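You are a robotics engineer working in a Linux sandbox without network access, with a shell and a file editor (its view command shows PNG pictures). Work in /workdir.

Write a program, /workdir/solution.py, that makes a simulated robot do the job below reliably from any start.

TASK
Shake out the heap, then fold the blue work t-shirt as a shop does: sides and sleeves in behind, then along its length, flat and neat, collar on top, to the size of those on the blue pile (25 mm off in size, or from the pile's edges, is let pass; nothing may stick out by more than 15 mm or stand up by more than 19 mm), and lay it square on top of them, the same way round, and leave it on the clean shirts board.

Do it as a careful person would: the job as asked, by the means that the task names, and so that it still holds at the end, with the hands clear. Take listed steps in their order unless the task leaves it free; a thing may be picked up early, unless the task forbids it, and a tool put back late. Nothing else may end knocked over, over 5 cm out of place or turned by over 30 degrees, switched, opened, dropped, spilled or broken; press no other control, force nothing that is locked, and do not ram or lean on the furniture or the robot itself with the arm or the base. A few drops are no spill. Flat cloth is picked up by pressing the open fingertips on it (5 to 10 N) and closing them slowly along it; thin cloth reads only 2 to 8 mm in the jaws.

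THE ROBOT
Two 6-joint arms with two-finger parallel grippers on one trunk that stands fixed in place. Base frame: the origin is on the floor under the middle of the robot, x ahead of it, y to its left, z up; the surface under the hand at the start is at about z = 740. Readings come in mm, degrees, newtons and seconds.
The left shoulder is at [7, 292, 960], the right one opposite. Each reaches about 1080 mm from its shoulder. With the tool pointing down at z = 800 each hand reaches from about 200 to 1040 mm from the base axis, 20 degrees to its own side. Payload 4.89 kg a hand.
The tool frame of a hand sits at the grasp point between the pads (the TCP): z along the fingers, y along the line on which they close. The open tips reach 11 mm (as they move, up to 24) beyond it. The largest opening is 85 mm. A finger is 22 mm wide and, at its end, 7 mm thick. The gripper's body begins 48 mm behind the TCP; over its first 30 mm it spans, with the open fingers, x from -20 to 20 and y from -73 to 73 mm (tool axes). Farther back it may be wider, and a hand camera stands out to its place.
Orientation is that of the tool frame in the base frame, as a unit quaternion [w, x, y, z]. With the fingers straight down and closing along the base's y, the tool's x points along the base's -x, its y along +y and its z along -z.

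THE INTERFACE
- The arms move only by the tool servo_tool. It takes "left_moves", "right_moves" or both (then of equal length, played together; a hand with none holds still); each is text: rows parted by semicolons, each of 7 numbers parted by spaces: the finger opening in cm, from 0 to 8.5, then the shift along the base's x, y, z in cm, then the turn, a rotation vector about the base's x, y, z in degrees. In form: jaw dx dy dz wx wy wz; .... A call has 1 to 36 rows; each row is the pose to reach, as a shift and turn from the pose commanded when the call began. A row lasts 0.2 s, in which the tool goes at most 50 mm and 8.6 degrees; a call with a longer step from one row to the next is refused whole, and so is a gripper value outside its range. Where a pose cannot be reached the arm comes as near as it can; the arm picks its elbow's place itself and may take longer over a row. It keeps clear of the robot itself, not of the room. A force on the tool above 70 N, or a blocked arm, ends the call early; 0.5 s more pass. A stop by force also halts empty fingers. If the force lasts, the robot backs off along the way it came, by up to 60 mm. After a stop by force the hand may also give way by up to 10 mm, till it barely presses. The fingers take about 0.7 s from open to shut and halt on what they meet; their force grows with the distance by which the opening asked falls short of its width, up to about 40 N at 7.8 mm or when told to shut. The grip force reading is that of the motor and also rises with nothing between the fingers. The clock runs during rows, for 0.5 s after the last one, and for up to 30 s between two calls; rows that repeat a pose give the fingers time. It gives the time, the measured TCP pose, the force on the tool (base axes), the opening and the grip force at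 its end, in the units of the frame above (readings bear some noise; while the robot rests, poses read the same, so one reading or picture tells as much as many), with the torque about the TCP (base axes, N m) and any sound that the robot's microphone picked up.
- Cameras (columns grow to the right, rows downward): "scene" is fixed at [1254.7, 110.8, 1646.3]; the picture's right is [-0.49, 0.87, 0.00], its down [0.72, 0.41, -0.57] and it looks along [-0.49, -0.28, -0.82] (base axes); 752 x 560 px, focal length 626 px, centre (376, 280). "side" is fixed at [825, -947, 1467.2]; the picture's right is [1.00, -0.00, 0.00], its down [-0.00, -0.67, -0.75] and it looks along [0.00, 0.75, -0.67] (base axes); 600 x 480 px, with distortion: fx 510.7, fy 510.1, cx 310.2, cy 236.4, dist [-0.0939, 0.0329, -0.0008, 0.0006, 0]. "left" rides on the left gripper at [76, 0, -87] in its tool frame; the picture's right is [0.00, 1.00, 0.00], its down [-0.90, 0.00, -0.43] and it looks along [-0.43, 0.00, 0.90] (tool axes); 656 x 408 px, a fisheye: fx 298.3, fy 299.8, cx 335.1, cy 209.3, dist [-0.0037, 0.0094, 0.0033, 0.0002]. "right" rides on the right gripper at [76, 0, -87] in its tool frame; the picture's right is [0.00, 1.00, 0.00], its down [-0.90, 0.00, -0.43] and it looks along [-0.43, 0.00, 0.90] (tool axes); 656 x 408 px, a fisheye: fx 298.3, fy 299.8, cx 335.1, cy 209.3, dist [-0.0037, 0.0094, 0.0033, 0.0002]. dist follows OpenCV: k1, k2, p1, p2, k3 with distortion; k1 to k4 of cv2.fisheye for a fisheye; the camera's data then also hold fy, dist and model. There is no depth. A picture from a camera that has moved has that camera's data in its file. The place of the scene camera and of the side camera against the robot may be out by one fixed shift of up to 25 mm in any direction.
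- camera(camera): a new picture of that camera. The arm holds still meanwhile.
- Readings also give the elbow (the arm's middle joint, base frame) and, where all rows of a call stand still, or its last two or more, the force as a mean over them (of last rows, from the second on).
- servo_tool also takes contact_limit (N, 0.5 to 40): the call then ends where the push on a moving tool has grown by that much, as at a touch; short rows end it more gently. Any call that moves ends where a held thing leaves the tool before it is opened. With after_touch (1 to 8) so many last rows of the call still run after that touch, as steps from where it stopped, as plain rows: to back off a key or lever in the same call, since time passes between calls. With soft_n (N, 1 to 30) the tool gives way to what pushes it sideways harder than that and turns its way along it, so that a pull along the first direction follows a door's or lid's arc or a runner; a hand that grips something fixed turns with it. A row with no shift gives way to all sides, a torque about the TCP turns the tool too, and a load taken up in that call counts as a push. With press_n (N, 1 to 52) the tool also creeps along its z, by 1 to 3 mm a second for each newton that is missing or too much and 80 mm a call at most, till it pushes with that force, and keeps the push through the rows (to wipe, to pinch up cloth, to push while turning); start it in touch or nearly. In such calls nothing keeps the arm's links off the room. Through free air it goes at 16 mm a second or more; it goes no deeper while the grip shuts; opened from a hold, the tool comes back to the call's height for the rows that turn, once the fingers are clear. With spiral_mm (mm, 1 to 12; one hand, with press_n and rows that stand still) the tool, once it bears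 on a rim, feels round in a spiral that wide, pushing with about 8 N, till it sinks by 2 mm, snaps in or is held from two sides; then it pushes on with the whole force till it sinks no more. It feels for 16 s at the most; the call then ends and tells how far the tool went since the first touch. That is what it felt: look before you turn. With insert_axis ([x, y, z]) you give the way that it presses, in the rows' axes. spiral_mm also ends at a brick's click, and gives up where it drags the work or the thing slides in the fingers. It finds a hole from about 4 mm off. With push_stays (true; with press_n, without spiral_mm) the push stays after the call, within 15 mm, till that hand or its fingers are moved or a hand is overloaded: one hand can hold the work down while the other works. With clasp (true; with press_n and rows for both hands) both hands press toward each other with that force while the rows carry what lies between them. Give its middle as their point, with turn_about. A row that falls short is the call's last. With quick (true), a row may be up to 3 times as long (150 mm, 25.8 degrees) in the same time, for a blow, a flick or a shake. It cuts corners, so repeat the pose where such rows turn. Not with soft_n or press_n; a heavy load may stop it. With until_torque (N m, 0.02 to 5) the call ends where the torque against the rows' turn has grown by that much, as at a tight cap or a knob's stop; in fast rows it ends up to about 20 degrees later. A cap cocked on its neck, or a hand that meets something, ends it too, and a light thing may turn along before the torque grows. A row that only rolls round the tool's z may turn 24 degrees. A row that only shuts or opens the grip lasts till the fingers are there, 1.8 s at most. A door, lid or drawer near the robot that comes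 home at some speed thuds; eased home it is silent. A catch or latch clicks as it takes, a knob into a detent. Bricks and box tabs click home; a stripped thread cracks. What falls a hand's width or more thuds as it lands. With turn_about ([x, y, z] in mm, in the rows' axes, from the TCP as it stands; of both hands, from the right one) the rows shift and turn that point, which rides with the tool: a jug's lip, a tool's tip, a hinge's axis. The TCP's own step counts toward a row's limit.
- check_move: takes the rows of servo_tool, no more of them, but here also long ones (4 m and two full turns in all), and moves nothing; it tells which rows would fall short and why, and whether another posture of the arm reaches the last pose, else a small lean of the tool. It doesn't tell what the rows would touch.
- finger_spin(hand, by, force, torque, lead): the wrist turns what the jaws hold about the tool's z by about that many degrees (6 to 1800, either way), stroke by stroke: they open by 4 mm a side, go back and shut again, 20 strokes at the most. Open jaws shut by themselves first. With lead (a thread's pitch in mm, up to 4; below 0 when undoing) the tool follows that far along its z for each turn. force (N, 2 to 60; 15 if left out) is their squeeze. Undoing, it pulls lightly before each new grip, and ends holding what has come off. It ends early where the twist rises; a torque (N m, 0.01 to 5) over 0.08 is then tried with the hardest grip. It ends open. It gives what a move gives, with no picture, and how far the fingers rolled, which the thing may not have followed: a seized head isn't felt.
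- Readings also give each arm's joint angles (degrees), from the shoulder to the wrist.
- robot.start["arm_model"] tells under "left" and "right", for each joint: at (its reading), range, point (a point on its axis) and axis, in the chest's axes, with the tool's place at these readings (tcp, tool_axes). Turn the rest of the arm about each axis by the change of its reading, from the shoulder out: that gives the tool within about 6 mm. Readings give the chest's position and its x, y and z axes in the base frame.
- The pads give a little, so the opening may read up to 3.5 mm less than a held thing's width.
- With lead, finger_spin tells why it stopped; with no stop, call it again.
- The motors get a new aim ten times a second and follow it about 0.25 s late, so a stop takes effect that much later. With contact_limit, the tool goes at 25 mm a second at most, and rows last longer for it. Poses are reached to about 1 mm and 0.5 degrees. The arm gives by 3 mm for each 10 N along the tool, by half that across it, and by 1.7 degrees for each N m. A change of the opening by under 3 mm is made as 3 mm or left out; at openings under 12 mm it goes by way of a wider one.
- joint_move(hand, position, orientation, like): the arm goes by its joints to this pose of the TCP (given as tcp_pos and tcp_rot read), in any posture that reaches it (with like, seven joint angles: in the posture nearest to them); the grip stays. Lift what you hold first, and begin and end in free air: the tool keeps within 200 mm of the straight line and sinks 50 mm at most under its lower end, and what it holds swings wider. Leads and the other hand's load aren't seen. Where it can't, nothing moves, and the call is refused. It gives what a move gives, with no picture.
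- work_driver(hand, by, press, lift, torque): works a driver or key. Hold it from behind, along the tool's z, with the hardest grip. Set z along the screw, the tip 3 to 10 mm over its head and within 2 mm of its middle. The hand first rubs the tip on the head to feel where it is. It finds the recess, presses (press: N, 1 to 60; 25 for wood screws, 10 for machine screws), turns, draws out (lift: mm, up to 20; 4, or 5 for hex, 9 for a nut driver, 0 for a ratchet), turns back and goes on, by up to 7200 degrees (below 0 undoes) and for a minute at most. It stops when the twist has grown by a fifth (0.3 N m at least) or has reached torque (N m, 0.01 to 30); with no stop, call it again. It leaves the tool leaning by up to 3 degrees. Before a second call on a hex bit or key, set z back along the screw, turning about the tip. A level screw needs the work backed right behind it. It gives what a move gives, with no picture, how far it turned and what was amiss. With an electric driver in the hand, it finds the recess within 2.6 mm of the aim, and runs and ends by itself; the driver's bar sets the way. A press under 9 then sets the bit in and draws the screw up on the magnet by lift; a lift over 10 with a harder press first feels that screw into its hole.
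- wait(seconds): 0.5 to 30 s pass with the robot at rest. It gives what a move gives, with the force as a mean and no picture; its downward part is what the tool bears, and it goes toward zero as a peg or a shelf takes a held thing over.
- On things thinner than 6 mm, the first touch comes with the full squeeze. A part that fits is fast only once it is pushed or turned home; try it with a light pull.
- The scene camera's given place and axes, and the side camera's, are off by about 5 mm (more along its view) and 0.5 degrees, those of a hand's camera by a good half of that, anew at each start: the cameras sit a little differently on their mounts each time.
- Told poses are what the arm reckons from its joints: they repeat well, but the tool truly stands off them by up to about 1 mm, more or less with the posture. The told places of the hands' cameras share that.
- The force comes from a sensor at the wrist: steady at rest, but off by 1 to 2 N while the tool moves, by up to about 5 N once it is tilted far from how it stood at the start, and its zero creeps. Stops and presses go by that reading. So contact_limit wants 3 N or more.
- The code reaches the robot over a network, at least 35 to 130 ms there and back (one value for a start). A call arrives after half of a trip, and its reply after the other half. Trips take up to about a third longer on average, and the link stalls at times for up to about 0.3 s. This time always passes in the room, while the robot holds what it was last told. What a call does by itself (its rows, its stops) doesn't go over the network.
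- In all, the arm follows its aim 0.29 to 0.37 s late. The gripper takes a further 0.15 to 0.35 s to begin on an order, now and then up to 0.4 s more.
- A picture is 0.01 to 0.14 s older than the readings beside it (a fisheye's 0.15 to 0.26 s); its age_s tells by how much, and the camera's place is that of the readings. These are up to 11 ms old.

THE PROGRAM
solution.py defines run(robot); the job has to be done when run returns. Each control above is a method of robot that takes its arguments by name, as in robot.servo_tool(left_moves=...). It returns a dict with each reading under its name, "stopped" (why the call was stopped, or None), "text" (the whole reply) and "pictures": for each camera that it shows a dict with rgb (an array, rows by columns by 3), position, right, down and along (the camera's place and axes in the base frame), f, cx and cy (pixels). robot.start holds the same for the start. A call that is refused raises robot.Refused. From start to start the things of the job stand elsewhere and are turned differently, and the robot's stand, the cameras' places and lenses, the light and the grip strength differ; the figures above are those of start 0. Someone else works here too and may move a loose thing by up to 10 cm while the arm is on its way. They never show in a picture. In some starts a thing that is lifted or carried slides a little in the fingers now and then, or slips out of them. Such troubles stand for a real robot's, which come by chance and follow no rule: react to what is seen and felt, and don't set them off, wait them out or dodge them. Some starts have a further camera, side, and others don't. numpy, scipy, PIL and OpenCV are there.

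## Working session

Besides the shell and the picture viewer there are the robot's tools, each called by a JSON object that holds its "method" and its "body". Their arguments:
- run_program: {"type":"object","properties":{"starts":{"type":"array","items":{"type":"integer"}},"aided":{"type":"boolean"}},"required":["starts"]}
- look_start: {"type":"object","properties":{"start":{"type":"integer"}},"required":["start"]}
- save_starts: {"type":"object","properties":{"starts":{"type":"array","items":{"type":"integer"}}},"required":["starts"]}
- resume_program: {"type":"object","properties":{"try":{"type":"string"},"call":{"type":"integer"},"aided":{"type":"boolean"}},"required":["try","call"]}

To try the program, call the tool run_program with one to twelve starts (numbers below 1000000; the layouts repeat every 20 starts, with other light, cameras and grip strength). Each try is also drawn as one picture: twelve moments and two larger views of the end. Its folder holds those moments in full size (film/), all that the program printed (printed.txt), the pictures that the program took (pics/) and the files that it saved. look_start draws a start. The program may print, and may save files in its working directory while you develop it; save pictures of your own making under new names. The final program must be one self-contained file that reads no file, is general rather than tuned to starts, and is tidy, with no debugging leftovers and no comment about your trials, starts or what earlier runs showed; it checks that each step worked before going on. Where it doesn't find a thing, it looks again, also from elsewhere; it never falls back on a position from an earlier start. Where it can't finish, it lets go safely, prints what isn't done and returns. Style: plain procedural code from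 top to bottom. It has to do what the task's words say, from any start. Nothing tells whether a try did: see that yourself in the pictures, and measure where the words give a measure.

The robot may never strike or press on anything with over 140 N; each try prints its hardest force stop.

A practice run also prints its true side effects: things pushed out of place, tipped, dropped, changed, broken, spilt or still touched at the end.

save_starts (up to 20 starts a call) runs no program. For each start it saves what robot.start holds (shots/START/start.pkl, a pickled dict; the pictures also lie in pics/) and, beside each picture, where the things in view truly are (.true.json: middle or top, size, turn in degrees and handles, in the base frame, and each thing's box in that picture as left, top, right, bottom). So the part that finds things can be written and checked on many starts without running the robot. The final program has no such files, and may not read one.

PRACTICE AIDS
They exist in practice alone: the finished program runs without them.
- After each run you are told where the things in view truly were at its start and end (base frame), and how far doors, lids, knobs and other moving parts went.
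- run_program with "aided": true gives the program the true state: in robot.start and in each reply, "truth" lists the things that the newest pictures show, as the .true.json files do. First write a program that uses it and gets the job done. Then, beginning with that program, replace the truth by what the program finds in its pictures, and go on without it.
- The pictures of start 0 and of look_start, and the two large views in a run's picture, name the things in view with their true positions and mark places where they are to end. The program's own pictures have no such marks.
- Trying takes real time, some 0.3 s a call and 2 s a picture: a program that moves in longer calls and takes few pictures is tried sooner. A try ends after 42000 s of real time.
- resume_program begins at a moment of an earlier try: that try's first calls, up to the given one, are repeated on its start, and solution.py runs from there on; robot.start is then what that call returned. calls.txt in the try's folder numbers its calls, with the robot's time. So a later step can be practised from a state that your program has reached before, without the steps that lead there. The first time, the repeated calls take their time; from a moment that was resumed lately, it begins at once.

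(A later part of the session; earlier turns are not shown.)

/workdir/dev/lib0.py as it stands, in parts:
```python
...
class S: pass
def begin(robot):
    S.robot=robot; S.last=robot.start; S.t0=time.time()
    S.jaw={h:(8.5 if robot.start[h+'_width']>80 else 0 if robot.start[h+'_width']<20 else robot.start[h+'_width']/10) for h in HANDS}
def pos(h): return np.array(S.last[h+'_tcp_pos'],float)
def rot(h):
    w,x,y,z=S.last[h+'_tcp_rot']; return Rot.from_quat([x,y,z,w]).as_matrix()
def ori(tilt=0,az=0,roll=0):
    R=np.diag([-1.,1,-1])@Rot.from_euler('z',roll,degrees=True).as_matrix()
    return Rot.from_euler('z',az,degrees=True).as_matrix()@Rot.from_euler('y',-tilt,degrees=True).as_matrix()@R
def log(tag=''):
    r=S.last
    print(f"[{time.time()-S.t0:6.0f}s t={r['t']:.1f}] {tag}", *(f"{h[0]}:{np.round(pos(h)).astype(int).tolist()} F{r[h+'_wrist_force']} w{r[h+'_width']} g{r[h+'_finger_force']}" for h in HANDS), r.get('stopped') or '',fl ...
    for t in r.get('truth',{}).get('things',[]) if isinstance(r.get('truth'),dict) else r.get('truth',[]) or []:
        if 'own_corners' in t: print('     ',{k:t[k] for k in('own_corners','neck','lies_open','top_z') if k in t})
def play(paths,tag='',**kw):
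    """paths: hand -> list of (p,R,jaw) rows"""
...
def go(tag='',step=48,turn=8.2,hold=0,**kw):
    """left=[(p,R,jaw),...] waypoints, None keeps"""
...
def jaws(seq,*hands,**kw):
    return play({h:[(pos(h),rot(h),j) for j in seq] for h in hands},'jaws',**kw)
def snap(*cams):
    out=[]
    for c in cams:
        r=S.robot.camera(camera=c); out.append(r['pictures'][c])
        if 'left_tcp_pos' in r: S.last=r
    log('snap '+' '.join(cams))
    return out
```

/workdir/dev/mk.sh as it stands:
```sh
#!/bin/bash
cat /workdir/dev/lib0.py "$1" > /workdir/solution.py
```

View /workdir/runs/002_start0/film.png

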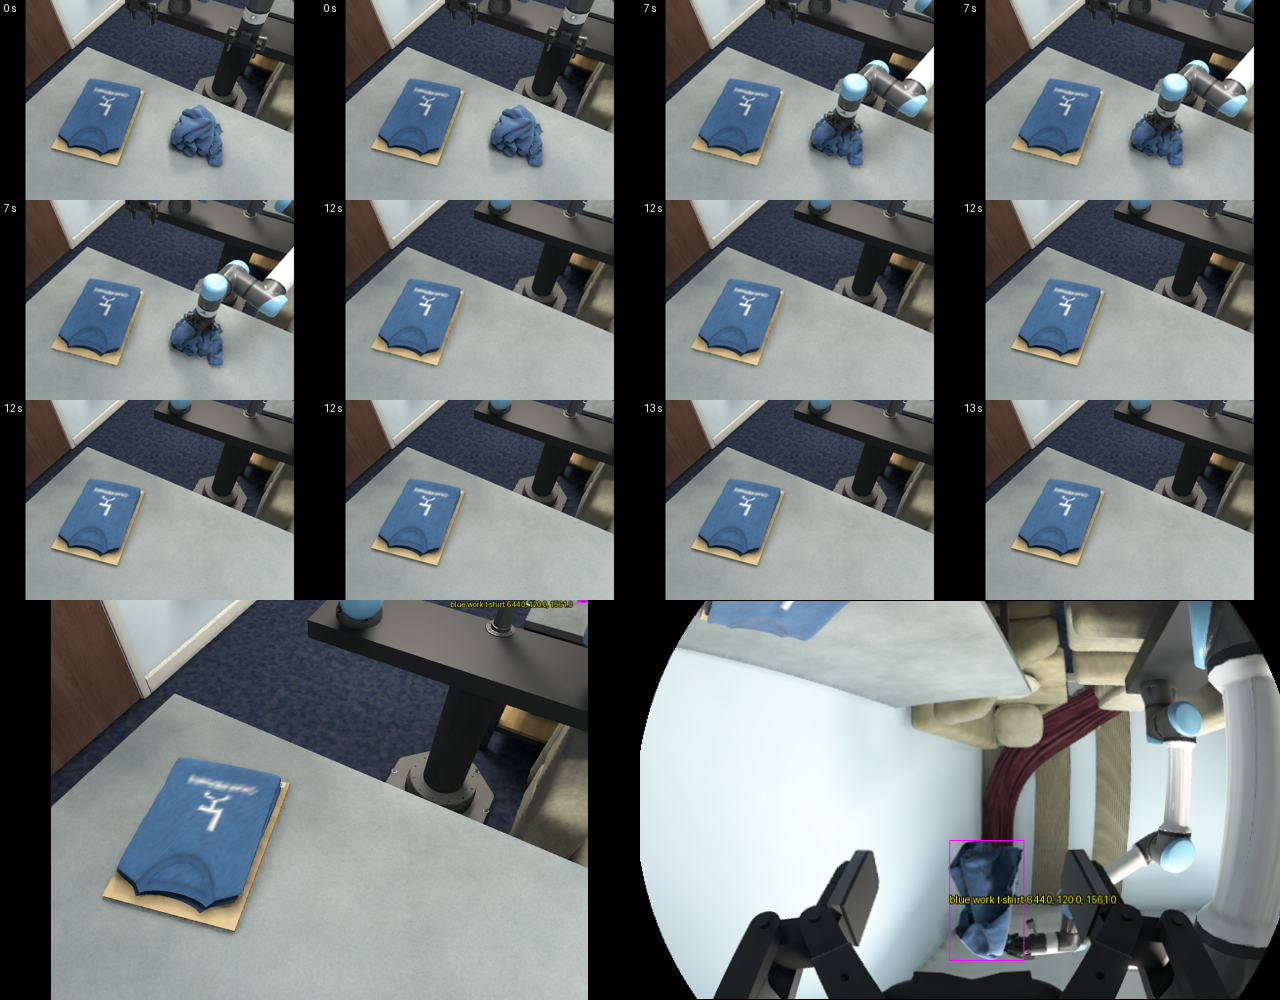

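```bash
cd /workdir; which gcc g++ cc clang tcc rustc go as ld; python3 -c "
import pkgutil; print([m.name for m in pkgutil.iter_modules() if 'site-packages' in str(m.module_finder.path)])"; lscpu | grep -E 'Model name|Flags' | cut -c1-900
python3 - <<'EOF'
import pickle
d={}
for i in range(20):
    s=pickle.load(open(f'/workdir/shots/{i}/start.pkl','rb')); d[i]=(round(s['left_tcp_pos'][0]),round(s['left_tcp_pos'][1]),round(s['right_tcp_pos'][0]))
open('/workdir/dev/lib0.py','a').write(f'''
IDS={d}
def which(robot):
    s=robot.start; v=np.array([s['left_tcp_pos'][0],s['left_tcp_pos'][1],s['right_tcp_pos'][0]])
    return min(IDS,key=lambda k:np.abs(v-IDS[k]).sum())
def truth():
    t=S.last['truth']; t=t['things'] if isinstance(t,dict) else t
    return next(x for x in t if 'own_corners' in x)
def shake(hands,amp,n,**kw):
    return play({{h:[(pos(h)+np.array(amp)*k,rot(h),S.jaw[h]) for k in [1,0]*n+[0]] for h in hands}},'shake',quick=True,**kw)
''')
EOF
cat > dev/e2.py <<'EOF'
import os
def run(robot):
    begin(robot); k=which(robot); print('start',k,time.strftime('%H:%M:%S'),os.getcwd(),os.cpu_count())
    p,j={1:([790,95,868],4),2:([897,160,757],6),3:([835,25,868],3),4:([730,75,757],4)}[k]
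    go('down',left=[([p[0],p[1],950],ori(0,0),j),(p,)],right=[([540,-450,1150],ori(30,20,30)),([500,-520,1200],ori(70,50,90))])
    jaws([0],'left')
    go('lift',left=[([p[0]-30,p[1],1100],),([650,150,1400],ori(45,-20)),([600,150,1750],ori(90,-20))],right=[([500,-520,1200],),([500,-500,1250],ori(90,60,90)),([500,-500,1250],ori(90,60,90))])
    snap('right')
    shake(['left'],[0,0,-140],3)
    snap('right')
    print(time.strftime('%H:%M:%S'))
EOF
dev/mk.sh dev/e2.py
```

```text
['OpenGL', 'PIL', 'absl', 'etils', 'fsspec', 'glfw', 'importlib_resources', 'mujoco', 'numpy', 'scipy', 'typing_extensions', 'zipp']
which: no gcc in (/usr/local/sbin:/usr/local/bin:/usr/sbin:/usr/bin:/sbin:/bin)
which: no g++ in (/usr/local/sbin:/usr/local/bin:/usr/sbin:/usr/bin:/sbin:/bin)
which: no cc in (/usr/local/sbin:/usr/local/bin:/usr/sbin:/usr/bin:/sbin:/bin)
which: no clang in (/usr/local/sbin:/usr/local/bin:/usr/sbin:/usr/bin:/sbin:/bin)
which: no tcc in (/usr/local/sbin:/usr/local/bin:/usr/sbin:/usr/bin:/sbin:/bin)
which: no rustc in (/usr/local/sbin:/usr/local/bin:/usr/sbin:/usr/bin:/sbin:/bin)
which: no go in (/usr/local/sbin:/usr/local/bin:/usr/sbin:/usr/bin:/sbin:/bin)
which: no as in (/usr/local/sbin:/usr/local/bin:/usr/sbin:/usr/bin:/sbin:/bin)
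which: no ld in (/usr/local/sbin:/usr/local/bin:/usr/sbin:/usr/bin:/sbin:/bin)
bash: lscpu: command not found
```

{"method": "run_program", "body": {"starts": [1,2,3,4], "aided": true}}

```text
start 1: the program ran to its end; ended at 17 s after 6 calls; force stops 0; side effects: work tee is still touched; picture: runs/003_start1/film.png
truly, at the start (base frame, mm): clean shirts board top [890.0, -368.0, 781.0], turned -105.0 degrees; blue work t-shirt middle [807.0, 83.0, 784.0], its own corners (two of the hem, then the upper outer ends) [[713.0, 75.0, 743.0], [817.0, 101.0, 742.0], [726.0, -42.0, 752.0], [738.0, 142.0, 741.0]], the middle of its top edge [916.0, 51.0, 744.0], 12% lying open
truly, at the end (base frame, mm): clean shirts board top [890.0, -368.0, 781.0], turned -105.0 degrees; blue work t-shirt middle [626.0, 143.0, 1497.0], its own corners (two of the hem, then the upper outer ends) [[571.0, 157.0, 1415.0], [649.0, 81.0, 1350.0], [665.0, 133.0, 1268.0], [573.0, 182.0, 1357.0]], the middle of its top edge [644.0, 157.0, 1358.0], 8% lying open
start 1 06:24:33 /workdir/runs/003_start1 2
[    31s t=3.5] down l:[790, 95, 868] F[0.2, -0.1, 0.4] w40.0 g0.0 r:[500, -520, 1200] F[-1.0, 1.5, 0.8] w85.1 g0.0 
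      {'own_corners': [[713.0, 75.0, 743.0], [817.0, 101.0, 742.0], [726.0, -42.0, 752.0], [738.0, 142.0, 741.0]], 'neck': [916.0, 51.0, 744.0], 'lies_open': 0.12, 'top_z': 873.0}
[   191s t=9.2] jaws l:[790, 95, 868] F[0.3, 0.1, 0.3] w3.9 g11.5 r:[500, -520, 1200] F[-1.2, 1.5, 0.7] w85.1 g0.0 
      {'own_corners': [[713.0, 75.0, 743.0], [817.0, 101.0, 742.0], [726.0, -42.0, 752.0], [738.0, 142.0, 741.0]], 'neck': [916.0, 51.0, 744.0], 'lies_open': 0.12, 'top_z': 874.0}
[   315s t=13.9] lift l:[601, 150, 1750] F[-4.7, 2.9, -6.6] w3.7 g11.6 r:[500, -500, 1250] F[-1.7, 1.6, 1.5] w85.1 g0.2 
      {'own_corners': [[563.0, 157.0, 1423.0], [656.0, 68.0, 1375.0], [682.0, 132.0, 1293.0], [592.0, 204.0, 1362.0]], 'neck': [660.0, 159.0, 1374.0], 'lies_open': 0.09, 'top_z': 1760.0}
[   320s t=13.9] snap right l:[601, 150, 1750] F[-4.7, 2.9, -6.6] w3.7 g11.6 r:[500, -500, 1250] F[-1.7, 1.6, 1.5] w85.1 g0.2 
      {'own_corners': [[563.0, 157.0, 1423.0], [656.0, 68.0, 1375.0], [682.0, 132.0, 1293.0], [592.0, 204.0, 1362.0]], 'neck': [660.0, 159.0, 1374.0], 'lies_open': 0.09, 'top_z': 1760.0}
[   380s t=17.0] shake l:[600, 150, 1750] F[-4.8, 2.2, -5.8] w3.2 g9.2 r:[500, -500, 1250] F[-1.7, 1.8, 1.5] w85.1 g0.0 
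      {'own_corners': [[571.0, 159.0, 1415.0], [650.0, 83.0, 1350.0], [668.0, 134.0, 1268.0], [570.0, 185.0, 1358.0]], 'neck': [645.0, 158.0, 1358.0], 'lies_open': 0.08, 'top_z': 1746.0}
[   384s t=17.0] snap right l:[600, 150, 1750] F[-4.8, 2.2, -5.8] w3.2 g9.2 r:[500, -500, 1250] F[-1.7, 1.8, 1.5] w85.1 g0.0 
      {'own_corners': [[571.0, 159.0, 1415.0], [650.0, 83.0, 1350.0], [668.0, 134.0, 1268.0], [570.0, 185.0, 1358.0]], 'neck': [645.0, 158.0, 1358.0], 'lies_open': 0.08, 'top_z': 1746.0}
06:30:57

start 2: the program ran to its end; ended at 18 s after 6 calls; force stops 0; side effects: work tee is still touched; picture: runs/003_start2/film.png
truly, at the start (base frame, mm): clean shirts board top [898.0, -384.0, 781.0], turned -74.0 degrees; blue work t-shirt middle [823.0, 37.0, 784.0], its own corners (two of the hem, then the upper outer ends) [[917.0, 45.0, 743.0], [813.0, 19.0, 742.0], [904.0, 162.0, 752.0], [892.0, -22.0, 741.0]], the middle of its top edge [714.0, 69.0, 744.0], 12% lying open; folded work t-shirt middle [889.0, -382.0, 778.0], turned -73.0 degrees; folded work t-shirt middle [904.0, -385.0, 758.0], turned -76.0 degrees; clean shirts board middle [898.0, -384.0, 744.0], turned -74.0 degrees
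truly, at the end (base frame, mm): clean shirts board top [898.0, -384.0, 781.0], turned -74.0 degrees; blue work t-shirt middle [839.0, 54.0, 821.0], its own corners (two of the hem, then the upper outer ends) [[917.0, 45.0, 743.0], [812.0, 19.0, 742.0], [867.0, 163.0, 1076.0], [891.0, -22.0, 741.0]], the middle of its top edge [788.0, 139.0, 749.0], 11% lying open
start 2 06:24:34 /workdir/runs/003_start2 2
[    24s t=3.8] down l:[898, 160, 760] F[-1.7, -0.3, 5.6] w60.8 g0.9 r:[500, -520, 1200] F[0.5, -4.0, 0.0] w85.2 g0.0 
      {'own_corners': [[917.0, 45.0, 743.0], [813.0, 19.0, 742.0], [904.0, 164.0, 752.0], [892.0, -22.0, 741.0]], 'neck': [714.0, 69.0, 744.0], 'lies_open': 0.12, 'top_z': 884.0}
[   174s t=9.4] jaws l:[898, 158, 765] F[0.2, -3.0, 14.1] w4.7 g5.1 r:[500, -520, 1200] F[0.7, -4.3, 0.2] w85.2 g0.1 
      {'own_corners': [[917.0, 45.0, 743.0], [813.0, 19.0, 742.0], [899.0, 159.0, 766.0], [892.0, -22.0, 741.0]], 'neck': [714.0, 69.0, 744.0], 'lies_open': 0.11, 'top_z': 884.0}
[   244s t=12.0] lift l:[867, 162, 1076] F[-0.1, -0.2, -0.7] w4.7 g5.2 r:[500, -519, 1200] F[0.8, -4.7, 0.1] w85.2 g0.1 
      {'own_corners': [[917.0, 45.0, 743.0], [812.0, 19.0, 742.0], [868.0, 162.0, 1076.0], [891.0, -22.0, 741.0]], 'neck': [772.0, 133.0, 753.0], 'lies_open': 0.11, 'top_z': 1082.0}
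[   250s t=12.0] snap right l:[867, 162, 1076] F[-0.1, -0.2, -0.7] w4.7 g5.2 r:[500, -519, 1200] F[0.8, -4.7, 0.1] w85.2 g0.1 
      {'own_corners': [[917.0, 45.0, 743.0], [812.0, 19.0, 742.0], [868.0, 162.0, 1076.0], [891.0, -22.0, 741.0]], 'neck': [772.0, 133.0, 753.0], 'lies_open': 0.11, 'top_z': 1082.0}
[   389s t=17.6] shake l:[866, 162, 1075] F[0.4, -0.5, -0.6] w4.7 g4.7 r:[500, -519, 1200] F[0.4, -4.6, -0.4] w85.2 g0.0 
      {'own_corners': [[917.0, 45.0, 743.0], [812.0, 19.0, 742.0], [867.0, 163.0, 1076.0], [891.0, -22.0, 741.0]], 'neck': [788.0, 138.0, 749.0], 'lies_open': 0.11, 'top_z': 1081.0}
[   393s t=17.6] snap right l:[866, 162, 1075] F[0.4, -0.5, -0.6] w4.7 g4.7 r:[500, -519, 1200] F[0.4, -4.6, -0.4] w85.2 g0.0 
      {'own_corners': [[917.0, 45.0, 743.0], [812.0, 19.0, 742.0], [867.0, 163.0, 1076.0], [891.0, -22.0, 741.0]], 'neck': [788.0, 138.0, 749.0], 'lies_open': 0.11, 'top_z': 1081.0}
06:31:07

start 3: the program ran to its end; ended at 17 s after 6 calls; force stops 0; side effects: work tee is still touched; picture: runs/003_start3/film.png
truly, at the start (base frame, mm): clean shirts board top [909.0, -339.0, 781.0], turned -74.0 degrees; blue work t-shirt middle [823.0, 37.0, 784.0], its own corners (two of the hem, then the upper outer ends) [[917.0, 45.0, 743.0], [813.0, 19.0, 742.0], [904.0, 162.0, 752.0], [892.0, -22.0, 741.0]], the middle of its top edge [714.0, 69.0, 744.0], 12% lying open
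truly, at the end (base frame, mm): clean shirts board top [909.0, -339.0, 781.0], turned -74.0 degrees; blue work t-shirt middle [819.0, 41.0, 838.0], its own corners (two of the hem, then the upper outer ends) [[899.0, -1.0, 746.0], [825.0, 23.0, 742.0], [892.0, 167.0, 755.0], [893.0, -23.0, 741.0]], the middle of its top edge [712.0, 68.0, 744.0], 12% lying open
start 3 06:24:34 /workdir/runs/003_start3 2
[    33s t=3.8] down l:[835, 25, 868] F[-0.7, 0.0, 0.6] w30.3 g0.0 r:[500, -520, 1200] F[-2.0, 0.5, 0.2] w85.2 g0.1 
      {'own_corners': [[917.0, 45.0, 743.0], [813.0, 19.0, 742.0], [904.0, 162.0, 752.0], [892.0, -22.0, 741.0]], 'neck': [714.0, 69.0, 744.0], 'lies_open': 0.12, 'top_z': 869.0}
[   183s t=9.5] jaws l:[835, 25, 868] F[-0.7, 0.2, 0.5] w3.3 g3.8 r:[500, -520, 1200] F[-2.0, -0.2, 0.4] w85.2 g0.0 
      {'own_corners': [[917.0, 45.0, 743.0], [813.0, 19.0, 742.0], [904.0, 162.0, 752.0], [892.0, -22.0, 741.0]], 'neck': [714.0, 69.0, 744.0], 'lies_open': 0.12, 'top_z': 869.0}
[   226s t=11.2] lift l:[807, 26, 1080] F[-0.2, -0.4, -0.9] w3.3 g3.9 r:[500, -520, 1200] F[-2.0, -0.1, -0.4] w85.2 g0.0 
      {'own_corners': [[917.0, -2.0, 750.0], [824.0, 18.0, 742.0], [898.0, 167.0, 754.0], [893.0, -23.0, 741.0]], 'neck': [713.0, 68.0, 745.0], 'lies_open': 0.12, 'top_z': 1064.0}
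[   231s t=11.2] snap right l:[807, 26, 1080] F[-0.2, -0.4, -0.9] w3.3 g3.9 r:[500, -520, 1200] F[-2.0, -0.1, -0.4] w85.2 g0.0 
      {'own_corners': [[917.0, -2.0, 750.0], [824.0, 18.0, 742.0], [898.0, 167.0, 754.0], [893.0, -23.0, 741.0]], 'neck': [713.0, 68.0, 745.0], 'lies_open': 0.12, 'top_z': 1064.0}
[   358s t=17.0] shake l:[806, 26, 1081] F[-0.7, 0.4, -1.2] w3.3 g4.1 r:[500, -520, 1200] F[-1.9, -0.2, 0.4] w85.2 g0.1 
      {'own_corners': [[899.0, -1.0, 746.0], [825.0, 23.0, 742.0], [892.0, 167.0, 755.0], [893.0, -23.0, 741.0]], 'neck': [712.0, 68.0, 744.0], 'lies_open': 0.12, 'top_z': 1064.0}
[   362s t=17.0] snap right l:[806, 26, 1081] F[-0.7, 0.4, -1.2] w3.3 g4.1 r:[500, -520, 1200] F[-1.9, -0.2, 0.4] w85.2 g0.1 
      {'own_corners': [[899.0, -1.0, 746.0], [825.0, 23.0, 742.0], [892.0, 167.0, 755.0], [893.0, -23.0, 741.0]], 'neck': [712.0, 68.0, 744.0], 'lies_open': 0.12, 'top_z': 1064.0}
06:30:36

start 4: the program ran to its end; ended at 19 s after 6 calls; force stops 0; side effects: work tee is still touched; picture: runs/003_start4/film.png
truly, at the start (base frame, mm): clean shirts board top [940.0, -388.0, 781.0], turned -79.0 degrees; blue work t-shirt middle [823.0, 37.0, 784.0], its own corners (two of the hem, then the upper outer ends) [[917.0, 45.0, 743.0], [813.0, 19.0, 742.0], [904.0, 162.0, 752.0], [892.0, -22.0, 741.0]], the middle of its top edge [714.0, 69.0, 744.0], 12% lying open
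truly, at the end (base frame, mm): clean shirts board top [940.0, -388.0, 781.0], turned -79.0 degrees; blue work t-shirt middle [631.0, 141.0, 1477.0], its own corners (two of the hem, then the upper outer ends) [[660.0, 213.0, 1377.0], [628.0, 161.0, 1489.0], [604.0, 219.0, 1349.0], [741.0, 82.0, 1236.0]], the middle of its top edge [565.0, 190.0, 1266.0], 9% lying open
start 4 06:24:32 /workdir/runs/003_start4 2
[    90s t=4.2] down l:[731, 71, 769] F[-3.8, -6.8, 23.0] w44.5 g9.7 r:[500, -520, 1200] F[0.8, -2.2, -1.2] w85.1 g0.0 
      {'own_corners': [[917.0, 45.0, 743.0], [813.0, 19.0, 741.0], [902.0, 164.0, 752.0], [892.0, -22.0, 741.0]], 'neck': [714.0, 71.0, 742.0], 'lies_open': 0.12, 'top_z': 861.0}
[   341s t=10.0] jaws l:[733, 70, 773] F[-3.4, -8.4, 31.2] w6.4 g16.4 r:[500, -520, 1200] F[1.2, -2.0, -1.4] w85.1 g0.0 
      {'own_corners': [[917.0, 45.0, 743.0], [813.0, 19.0, 741.0], [902.0, 164.0, 752.0], [892.0, -22.0, 741.0]], 'neck': [714.0, 72.0, 742.0], 'lies_open': 0.12, 'top_z': 861.0}
[   502s t=16.0] lift l:[597, 155, 1734] F[-2.4, -2.5, -3.3] w3.5 g7.4 r:[500, -500, 1250] F[1.5, -1.5, -2.1] w85.1 g0.2 
      {'own_corners': [[722.0, 180.0, 1422.0], [667.0, 157.0, 1518.0], [651.0, 247.0, 1558.0], [589.0, 148.0, 1327.0]], 'neck': [621.0, 236.0, 1658.0], 'lies_open': 0.08, 'top_z': 1761.0}
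[   508s t=16.0] snap right l:[597, 155, 1734] F[-2.4, -2.5, -3.3] w3.5 g7.4 r:[500, -500, 1250] F[1.5, -1.5, -2.1] w85.1 g0.2 
      {'own_corners': [[722.0, 180.0, 1422.0], [667.0, 157.0, 1518.0], [651.0, 247.0, 1558.0], [589.0, 148.0, 1327.0]], 'neck': [621.0, 236.0, 1658.0], 'lies_open': 0.08, 'top_z': 1761.0}
[   559s t=18.9] shake l:[597, 154, 1734] F[-2.3, -2.4, -2.8] w2.6 g4.8 r:[501, -500, 1250] F[1.1, -1.4, -1.6] w85.1 g0.0 
      {'own_corners': [[660.0, 212.0, 1376.0], [624.0, 157.0, 1489.0], [595.0, 210.0, 1347.0], [720.0, 64.0, 1233.0]], 'neck': [552.0, 178.0, 1266.0], 'lies_open': 0.1, 'top_z': 1756.0}
[   562s t=18.9] snap right l:[597, 154, 1734] F[-2.3, -2.4, -2.8] w2.6 g4.8 r:[501, -500, 1250] F[1.1, -1.4, -1.6] w85.1 g0.0 
      {'own_corners': [[660.0, 212.0, 1376.0], [624.0, 157.0, 1489.0], [595.0, 210.0, 1347.0], [720.0, 64.0, 1233.0]], 'neck': [552.0, 178.0, 1266.0], 'lies_open': 0.1, 'top_z': 1756.0}
06:33:54
```

View /workdir/v/m.png

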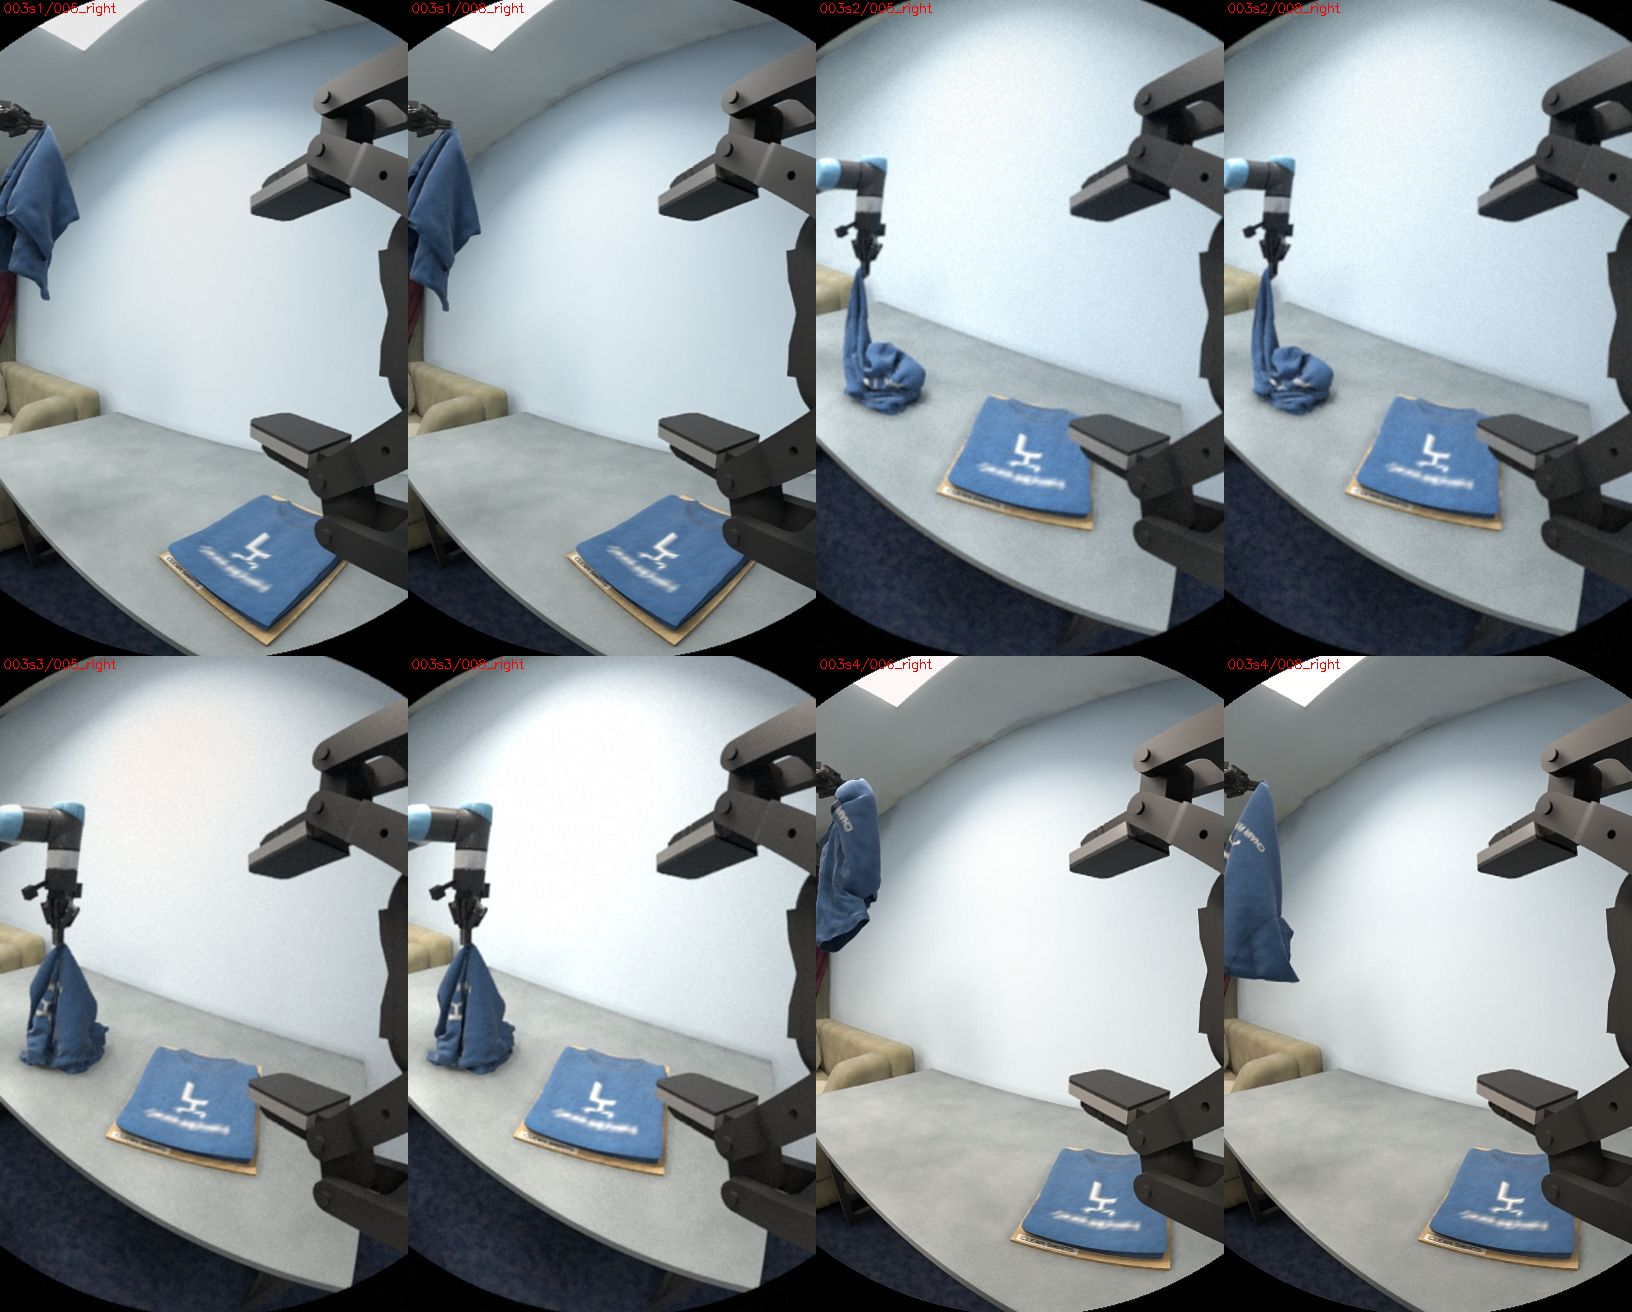

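```bash
cd /workdir; python3 - <<'EOF'
import json,pickle
B={i:[t for t in json.load(open(f'shots/{i}/pics/000_scene.true.json'))['things'] if 'top' in t][0] for i in range(20)}
B={i:(b['top'][0],b['top'][1],b['yaw']+90) for i,b in B.items()}
s=open('dev/lib0.py').read()
s=s.replace("r.get('stopped') or '',flush=True)","r.get('stopped') or '',*[l for l in r['text'].split('\\n') if not l.startswith(('t:','left_','right_','chest','left joints','right joints','truth'))],flush=True)")
s+=f"\nBOARDS={B}\n"
open('dev/lib0.py','w').write(s)
EOF
cat > dev/e3.py <<'EOF'
def things():
    t=S.last['truth']; t=t['things'] if isinstance(t,dict) else t
    for x in t:
        if 'own_corners' not in x: print('   ',x['name'],x.get('centre',x.get('top')),x['yaw'])
def run(robot):
    begin(robot); k=which(robot); print('start',k,time.strftime('%H:%M:%S'))
    x,y,a=BOARDS[k]; c=np.array([x,y,0.]); u=np.array([np.cos(np.radians(a)),np.sin(np.radians(a)),0]); v=np.array([-u[1],u[0],0]); Z=np.array([0,0,1.])
    if k in (2,5):
        go('over',right=[(c+Z*900-u*50,ori(0,a)),(c+Z*812,)])
        go('touch',right=(c+Z*785,),step=5,contact_limit=5)
        go('drag',right=(pos('right')+[-60,60,0],),step=10,press_n=12 if k==2 else 25)
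    else:
        p=c-v*185
        go('over',right=[(p+Z*900-u*60,ori(0,a,90)),(p+Z*755,)])
        go('push',right=(p+Z*755+v*110,),step=15)
    go('up',right=(pos('right')+[-100,0,120],))
    snap('scene','right'); things()
    for seq in ([0],[8.5],[0,0,0,0],[4],[3,2,1,0,0],[3],[0.5],[0]):
        jaws(seq,'left'); print(seq)
    print(time.strftime('%H:%M:%S'))
EOF
dev/mk.sh dev/e3.py
```

```text
(no output)
```

{"method": "run_program", "body": {"starts": [2,5], "aided": true}}

```text
start 2: the program ran to its end; ended at 23 s after 14 calls; force stops 0; side effects: work pile was pushed out of place; picture: runs/004_start2/film.png
truly, at the start (base frame, mm): clean shirts board top [898.0, -384.0, 781.0], turned -74.0 degrees; blue work t-shirt middle [823.0, 37.0, 784.0], its own corners (two of the hem, then the upper outer ends) [[917.0, 45.0, 743.0], [813.0, 19.0, 742.0], [904.0, 162.0, 752.0], [892.0, -22.0, 741.0]], the middle of its top edge [714.0, 69.0, 744.0], 12% lying open; folded work t-shirt middle [889.0, -382.0, 778.0], turned -73.0 degrees; folded work t-shirt middle [904.0, -385.0, 758.0], turned -76.0 degrees; clean shirts board middle [898.0, -384.0, 744.0], turned -74.0 degrees
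truly, at the end (base frame, mm): clean shirts board top [898.0, -384.0, 781.0], turned -74.0 degrees; blue work t-shirt middle [823.0, 37.0, 784.0], its own corners (two of the hem, then the upper outer ends) [[917.0, 45.0, 743.0], [813.0, 19.0, 742.0], [904.0, 162.0, 752.0], [892.0, -22.0, 741.0]], the middle of its top edge [714.0, 69.0, 744.0], 12% lying open; folded work t-shirt middle [838.0, -336.0, 778.0], turned -67.0 degrees; folded work t-shirt middle [853.0, -344.0, 758.0], turned -70.0 degrees; clean shirts board middle [898.0, -384.0, 744.0], turned -74.0 degrees
ean shirts board [898.0, -384.0, 744.0] -74.0
[    26s t=10.2] jaws l:[601, 135, 1091] F[0.1, 0.3, 0.2] w0.0 g24.1 r:[738, -324, 908] F[0.0, -0.2, -0.1] w85.2 g0.1 
      {'own_corners': [[917.0, 45.0, 743.0], [813.0, 19.0, 742.0], [904.0, 162.0, 752.0], [892.0, -22.0, 741.0]], 'neck': [714.0, 69.0, 744.0], 'lies_open': 0.12, 'top_z': 884.0}
[0]
[    29s t=12.1] jaws l:[601, 135, 1091] F[0.1, -0.1, 0.2] w85.2 g0.1 r:[738, -324, 908] F[0.1, -0.4, -0.3] w85.2 g0.0 
      {'own_corners': [[917.0, 45.0, 743.0], [813.0, 19.0, 742.0], [904.0, 162.0, 752.0], [892.0, -22.0, 741.0]], 'neck': [714.0, 69.0, 744.0], 'lies_open': 0.12, 'top_z': 884.0}
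[8.5]
[    33s t=14.8] jaws l:[601, 135, 1091] F[0.1, 0.0, 0.2] w0.0 g24.0 r:[738, -324, 908] F[0.3, -0.2, -0.1] w85.2 g0.1 
      {'own_corners': [[917.0, 45.0, 743.0], [813.0, 19.0, 742.0], [904.0, 162.0, 752.0], [892.0, -22.0, 741.0]], 'neck': [714.0, 69.0, 744.0], 'lies_open': 0.12, 'top_z': 884.0}
[0, 0, 0, 0]
[    35s t=16.2] jaws l:[601, 135, 1091] F[0.1, 0.2, 0.3] w40.0 g0.1 r:[738, -324, 908] F[-0.2, -0.3, -0.2] w85.2 g0.1 
      {'own_corners': [[917.0, 45.0, 743.0], [813.0, 19.0, 742.0], [904.0, 162.0, 752.0], [892.0, -22.0, 741.0]], 'neck': [714.0, 69.0, 744.0], 'lies_open': 0.12, 'top_z': 884.0}
[4]
[    40s t=19.1] jaws l:[601, 135, 1091] F[0.2, -0.3, 0.2] w0.0 g24.4 r:[738, -324, 908] F[0.0, -0.5, 0.2] w85.2 g0.1 
      {'own_corners': [[917.0, 45.0, 743.0], [813.0, 19.0, 742.0], [904.0, 162.0, 752.0], [892.0, -22.0, 741.0]], 'neck': [714.0, 69.0, 744.0], 'lies_open': 0.12, 'top_z': 884.0}
[3, 2, 1, 0, 0]
[    42s t=20.6] jaws l:[601, 135, 1091] F[0.1, -0.1, 0.2] w30.1 g0.0 r:[738, -324, 908] F[-0.1, -0.5, -0.3] w85.2 g0.0 
      {'own_corners': [[917.0, 45.0, 743.0], [813.0, 19.0, 742.0], [904.0, 162.0, 752.0], [892.0, -22.0, 741.0]], 'neck': [714.0, 69.0, 744.0], 'lies_open': 0.12, 'top_z': 884.0}
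[3]
[    44s t=21.9] jaws l:[601, 135, 1091] F[0.0, -0.1, 0.1] w5.9 g0.0 r:[738, -324, 908] F[-0.1, -0.3, 0.3] w85.2 g0.1 
      {'own_corners': [[917.0, 45.0, 743.0], [813.0, 19.0, 742.0], [904.0, 162.0, 752.0], [892.0, -22.0, 741.0]], 'neck': [714.0, 69.0, 744.0], 'lies_open': 0.12, 'top_z': 884.0}
[0.5]
[    47s t=23.2] jaws l:[601, 135, 1091] F[-0.2, 0.1, 0.1] w0.0 g23.7 r:[738, -324, 908] F[0.2, -0.2, 0.0] w85.2 g0.1 
      {'own_corners': [[917.0, 45.0, 743.0], [813.0, 19.0, 742.0], [904.0, 162.0, 752.0], [892.0, -22.0, 741.0]], 'neck': [714.0, 69.0, 744.0], 'lies_open': 0.12, 'top_z': 884.0}
[0]
06:39:42

start 5: the program ran to its end; ended at 22 s after 14 calls; force stops 0; side effects: work pile was pushed out of place; picture: runs/004_start5/film.png
truly, at the start (base frame, mm): clean shirts board top [900.0, -350.0, 781.0], turned -76.0 degrees; blue work t-shirt middle [807.0, 83.0, 784.0], its own corners (two of the hem, then the upper outer ends) [[713.0, 75.0, 743.0], [817.0, 101.0, 742.0], [726.0, -42.0, 752.0], [738.0, 142.0, 741.0]], the middle of its top edge [916.0, 51.0, 744.0], 12% lying open; folded work t-shirt middle [891.0, -348.0, 778.0], turned -74.0 degrees; folded work t-shirt middle [906.0, -349.0, 758.0], turned -77.0 degrees
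truly, at the end (base frame, mm): clean shirts board top [896.0, -348.0, 781.0], turned -75.0 degrees; blue work t-shirt middle [807.0, 83.0, 784.0], its own corners (two of the hem, then the upper outer ends) [[713.0, 75.0, 743.0], [817.0, 101.0, 742.0], [726.0, -42.0, 752.0], [738.0, 142.0, 741.0]], the middle of its top edge [916.0, 51.0, 744.0], 12% lying open; folded work t-shirt middle [830.0, -298.0, 778.0], turned -74.0 degrees; folded work t-shirt middle [846.0, -300.0, 758.0], turned -77.0 degrees; clean shirts board middle [896.0, -348.0, 744.0], turned -75.0 degrees
 [896.0, -348.0, 744.0] -75.0
[    26s t=9.5] jaws l:[589, 113, 1042] F[-0.5, -0.3, 0.0] w0.0 g31.4 r:[776, -290, 853] F[0.4, -0.4, -0.9] w85.1 g0.1 
      {'own_corners': [[713.0, 75.0, 743.0], [817.0, 101.0, 742.0], [726.0, -42.0, 752.0], [738.0, 142.0, 741.0]], 'neck': [916.0, 51.0, 744.0], 'lies_open': 0.12, 'top_z': 884.0}
[0]
[    29s t=11.3] jaws l:[589, 113, 1042] F[-0.5, -0.4, 0.1] w85.1 g0.0 r:[776, -290, 853] F[0.2, 0.0, -0.7] w85.1 g0.1 
      {'own_corners': [[713.0, 75.0, 743.0], [817.0, 101.0, 742.0], [726.0, -42.0, 752.0], [738.0, 142.0, 741.0]], 'neck': [916.0, 51.0, 744.0], 'lies_open': 0.12, 'top_z': 884.0}
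[8.5]
[    33s t=13.7] jaws l:[589, 113, 1042] F[-0.6, -0.4, 0.1] w0.0 g28.7 r:[776, -290, 853] F[0.2, -0.3, -0.9] w85.1 g0.0 
      {'own_corners': [[713.0, 75.0, 743.0], [817.0, 101.0, 742.0], [726.0, -42.0, 752.0], [738.0, 142.0, 741.0]], 'neck': [916.0, 51.0, 744.0], 'lies_open': 0.12, 'top_z': 884.0}
[0, 0, 0, 0]
[    35s t=15.1] jaws l:[589, 113, 1042] F[-0.5, -0.4, 0.0] w40.0 g0.0 r:[776, -290, 853] F[0.3, -0.5, -1.0] w85.1 g0.1 
      {'own_corners': [[713.0, 75.0, 743.0], [817.0, 101.0, 742.0], [726.0, -42.0, 752.0], [738.0, 142.0, 741.0]], 'neck': [916.0, 51.0, 744.0], 'lies_open': 0.12, 'top_z': 884.0}
[4]
[    39s t=17.8] jaws l:[589, 113, 1042] F[-0.6, -0.2, 0.1] w0.0 g31.4 r:[776, -290, 853] F[0.5, 0.1, -0.9] w85.1 g0.0 
      {'own_corners': [[713.0, 75.0, 743.0], [817.0, 101.0, 742.0], [726.0, -42.0, 752.0], [738.0, 142.0, 741.0]], 'neck': [916.0, 51.0, 744.0], 'lies_open': 0.12, 'top_z': 884.0}
[3, 2, 1, 0, 0]
[    41s t=19.2] jaws l:[589, 113, 1042] F[-0.6, -0.2, 0.3] w30.0 g0.0 r:[776, -290, 853] F[0.4, -0.1, -0.8] w85.1 g0.0 
      {'own_corners': [[713.0, 75.0, 743.0], [817.0, 101.0, 742.0], [726.0, -42.0, 752.0], [738.0, 142.0, 741.0]], 'neck': [916.0, 51.0, 744.0], 'lies_open': 0.12, 'top_z': 884.0}
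[3]
[    43s t=20.6] jaws l:[589, 113, 1042] F[-0.5, -0.4, 0.2] w5.9 g0.1 r:[776, -290, 853] F[0.1, -0.1, -0.8] w85.1 g0.0 
      {'own_corners': [[713.0, 75.0, 743.0], [817.0, 101.0, 742.0], [726.0, -42.0, 752.0], [738.0, 142.0, 741.0]], 'neck': [916.0, 51.0, 744.0], 'lies_open': 0.12, 'top_z': 884.0}
[0.5]
[    45s t=21.8] jaws l:[589, 113, 1042] F[-0.7, -0.3, 0.2] w0.0 g31.1 r:[776, -290, 853] F[0.4, -0.1, -1.0] w85.1 g0.1 
      {'own_corners': [[713.0, 75.0, 743.0], [817.0, 101.0, 742.0], [726.0, -42.0, 752.0], [738.0, 142.0, 741.0]], 'neck': [916.0, 51.0, 744.0], 'lies_open': 0.12, 'top_z': 884.0}
[0]
06:39:40
```

{"method": "run_program", "body": {"starts": [8], "aided": true}}

```text
start 8: the program ran to its end; ended at 23 s after 13 calls; force stops 0; side effects: shirts board was pushed out of place; picture: runs/005_start8/film.png
truly, at the start (base frame, mm): clean shirts board top [859.0, -427.0, 781.0], turned -80.0 degrees; blue work t-shirt middle [807.0, 83.0, 784.0], its own corners (two of the hem, then the upper outer ends) [[713.0, 75.0, 743.0], [817.0, 101.0, 742.0], [726.0, -42.0, 752.0], [738.0, 142.0, 741.0]], the middle of its top edge [916.0, 51.0, 744.0], 12% lying open; folded work t-shirt middle [850.0, -424.0, 778.0], turned -79.0 degrees; folded work t-shirt middle [866.0, -422.0, 758.0], turned -81.0 degrees; clean shirts board middle [859.0, -427.0, 744.0], turned -80.0 degrees
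truly, at the end (base frame, mm): clean shirts board top [843.0, -342.0, 781.0], turned -80.0 degrees; blue work t-shirt middle [807.0, 83.0, 784.0], its own corners (two of the hem, then the upper outer ends) [[713.0, 75.0, 743.0], [817.0, 101.0, 742.0], [726.0, -42.0, 752.0], [738.0, 142.0, 741.0]], the middle of its top edge [916.0, 51.0, 744.0], 12% lying open; folded work t-shirt middle [834.0, -339.0, 778.0], turned -79.0 degrees; folded work t-shirt middle [850.0, -336.0, 758.0], turned -82.0 degrees; clean shirts board middle [843.0, -342.0, 744.0], turned -80.0 degrees
ean shirts board [843.0, -342.0, 744.0] -80.0
[    22s t=9.7] jaws l:[538, 156, 1120] F[0.0, 0.3, 0.0] w0.0 g21.0 r:[772, -501, 875] F[0.5, 0.3, -1.1] w85.2 g0.0 
      {'own_corners': [[713.0, 75.0, 743.0], [817.0, 101.0, 742.0], [726.0, -42.0, 752.0], [738.0, 142.0, 741.0]], 'neck': [916.0, 51.0, 744.0], 'lies_open': 0.12, 'top_z': 884.0}
[0]
[    25s t=11.6] jaws l:[538, 156, 1120] F[0.2, 0.2, -0.1] w84.8 g0.0 r:[772, -501, 875] F[0.5, 0.5, -0.9] w85.2 g0.0 
      {'own_corners': [[713.0, 75.0, 743.0], [817.0, 101.0, 742.0], [726.0, -42.0, 752.0], [738.0, 142.0, 741.0]], 'neck': [916.0, 51.0, 744.0], 'lies_open': 0.12, 'top_z': 884.0}
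[8.5]
[    29s t=14.2] jaws l:[538, 156, 1120] F[0.5, 0.1, -0.3] w0.0 g28.9 r:[772, -501, 875] F[0.5, 0.3, -0.9] w85.2 g0.0 
      {'own_corners': [[713.0, 75.0, 743.0], [817.0, 101.0, 742.0], [726.0, -42.0, 752.0], [738.0, 142.0, 741.0]], 'neck': [916.0, 51.0, 744.0], 'lies_open': 0.12, 'top_z': 884.0}
[0, 0, 0, 0]
[    32s t=15.7] jaws l:[538, 156, 1120] F[0.1, 0.5, 0.1] w40.0 g0.1 r:[772, -501, 875] F[0.5, 0.3, -1.1] w85.2 g0.0 
      {'own_corners': [[713.0, 75.0, 743.0], [817.0, 101.0, 742.0], [726.0, -42.0, 752.0], [738.0, 142.0, 741.0]], 'neck': [916.0, 51.0, 744.0], 'lies_open': 0.12, 'top_z': 884.0}
[4]
[    37s t=18.4] jaws l:[538, 156, 1120] F[0.3, -0.1, -0.2] w0.0 g29.1 r:[772, -501, 875] F[0.5, 0.4, -1.1] w85.2 g0.1 
      {'own_corners': [[713.0, 75.0, 743.0], [817.0, 101.0, 742.0], [726.0, -42.0, 752.0], [738.0, 142.0, 741.0]], 'neck': [916.0, 51.0, 744.0], 'lies_open': 0.12, 'top_z': 884.0}
[3, 2, 1, 0, 0]
[    39s t=19.9] jaws l:[538, 156, 1120] F[0.5, 0.3, -0.1] w29.9 g0.0 r:[772, -501, 875] F[0.4, 0.3, -1.1] w85.2 g0.1 
      {'own_corners': [[713.0, 75.0, 743.0], [817.0, 101.0, 742.0], [726.0, -42.0, 752.0], [738.0, 142.0, 741.0]], 'neck': [916.0, 51.0, 744.0], 'lies_open': 0.12, 'top_z': 884.0}
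[3]
[    42s t=21.2] jaws l:[538, 156, 1120] F[0.5, 0.2, 0.0] w6.0 g0.0 r:[772, -501, 875] F[0.5, 0.2, -1.0] w85.2 g0.0 
      {'own_corners': [[713.0, 75.0, 743.0], [817.0, 101.0, 742.0], [726.0, -42.0, 752.0], [738.0, 142.0, 741.0]], 'neck': [916.0, 51.0, 744.0], 'lies_open': 0.12, 'top_z': 884.0}
[0.5]
[    44s t=22.5] jaws l:[538, 156, 1120] F[0.0, 0.5, -0.1] w0.0 g28.6 r:[772, -501, 875] F[0.5, 0.4, -1.0] w85.2 g0.0 
      {'own_corners': [[713.0, 75.0, 743.0], [817.0, 101.0, 742.0], [726.0, -42.0, 752.0], [738.0, 142.0, 741.0]], 'neck': [916.0, 51.0, 744.0], 'lies_open': 0.12, 'top_z': 884.0}
[0]
06:41:01
```

```bash
cd /workdir; for r in 004_start2 004_start5 005_start8; do grep -v own_corners runs/$r/printed.txt | head -9 | cut -c1-230 | sed 's/l:\[[^r]*r:/r:/'; done
```

```text
start 2 06:38:55
[     4s t=2.5] over r:[898, -384, 812] F[0.1, -0.1, 0.3] w85.2 g0.1 
[     7s t=4.2] touch r:[898, -384, 798] F[-0.2, -0.7, 0.2] w85.2 g0.1 stopped in row 5 (right hand): the force on the tool changed by as much as was asked; the commanded pose now 
[    16s t=6.6] drag r:[840, -326, 794] F[3.4, -4.9, 10.4] w86.5 g2.3 
[    20s t=8.1] up r:[738, -324, 908] F[0.1, 0.0, 0.2] w85.2 g0.2 
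[    23s t=8.1] snap scene right r:[738, -324, 908] F[0.1, 0.0, 0.2] w85.2 g0.2 
    clean shirts board [898.0, -384.0, 781.0] -74.0
    folded work t-shirt [838.0, -336.0, 778.0] -67.0
    folded work t-shirt [853.0, -344.0, 758.0] -70.0
start 5 06:38:55
[     4s t=2.7] over r:[900, -350, 812] F[-0.4, 0.3, 0.2] w85.1 g0.1 
[     7s t=4.2] touch r:[900, -350, 798] F[-0.3, -0.5, -0.9] w85.1 g0.0 stopped in row 5 (right hand): the force on the tool changed by as much as was asked; the commanded pose now
[    15s t=6.6] drag r:[845, -294, 793] F[8.2, -8.9, 24.9] w87.0 g4.5 
[    19s t=7.8] up r:[776, -290, 853] F[0.5, -0.3, -0.9] w85.1 g0.1 stopped in row 3 (right hand): the held thing left the tool; the commanded pose is now the measured one stopped i
[    22s t=7.8] snap scene right r:[776, -290, 853] F[0.5, -0.3, -0.9] w85.1 g0.1 stopped in row 3 (right hand): the held thing left the tool; the commanded pose is now the measured
    clean shirts board [896.0, -348.0, 781.0] -75.0
    folded work t-shirt [830.0, -298.0, 778.0] -74.0
    folded work t-shirt [846.0, -300.0, 758.0] -77.0
start 8 06:40:17
[     5s t=3.5] over r:[891, -609, 755] F[0.1, 0.2, -0.2] w85.2 g0.0 
[    12s t=5.9] push r:[872, -502, 755] F[1.1, -3.4, 1.0] w85.2 g1.0 
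[    16s t=7.4] up r:[772, -501, 875] F[0.2, -0.2, -1.1] w85.2 g0.0 
[    18s t=7.4] snap scene right r:[772, -501, 875] F[0.2, -0.2, -1.1] w85.2 g0.0 
    clean shirts board [843.0, -342.0, 781.0] -80.0
    folded work t-shirt [834.0, -339.0, 778.0] -79.0
    folded work t-shirt [850.0, -336.0, 758.0] -82.0
    clean shirts board [843.0, -342.0, 744.0] -80.0
```

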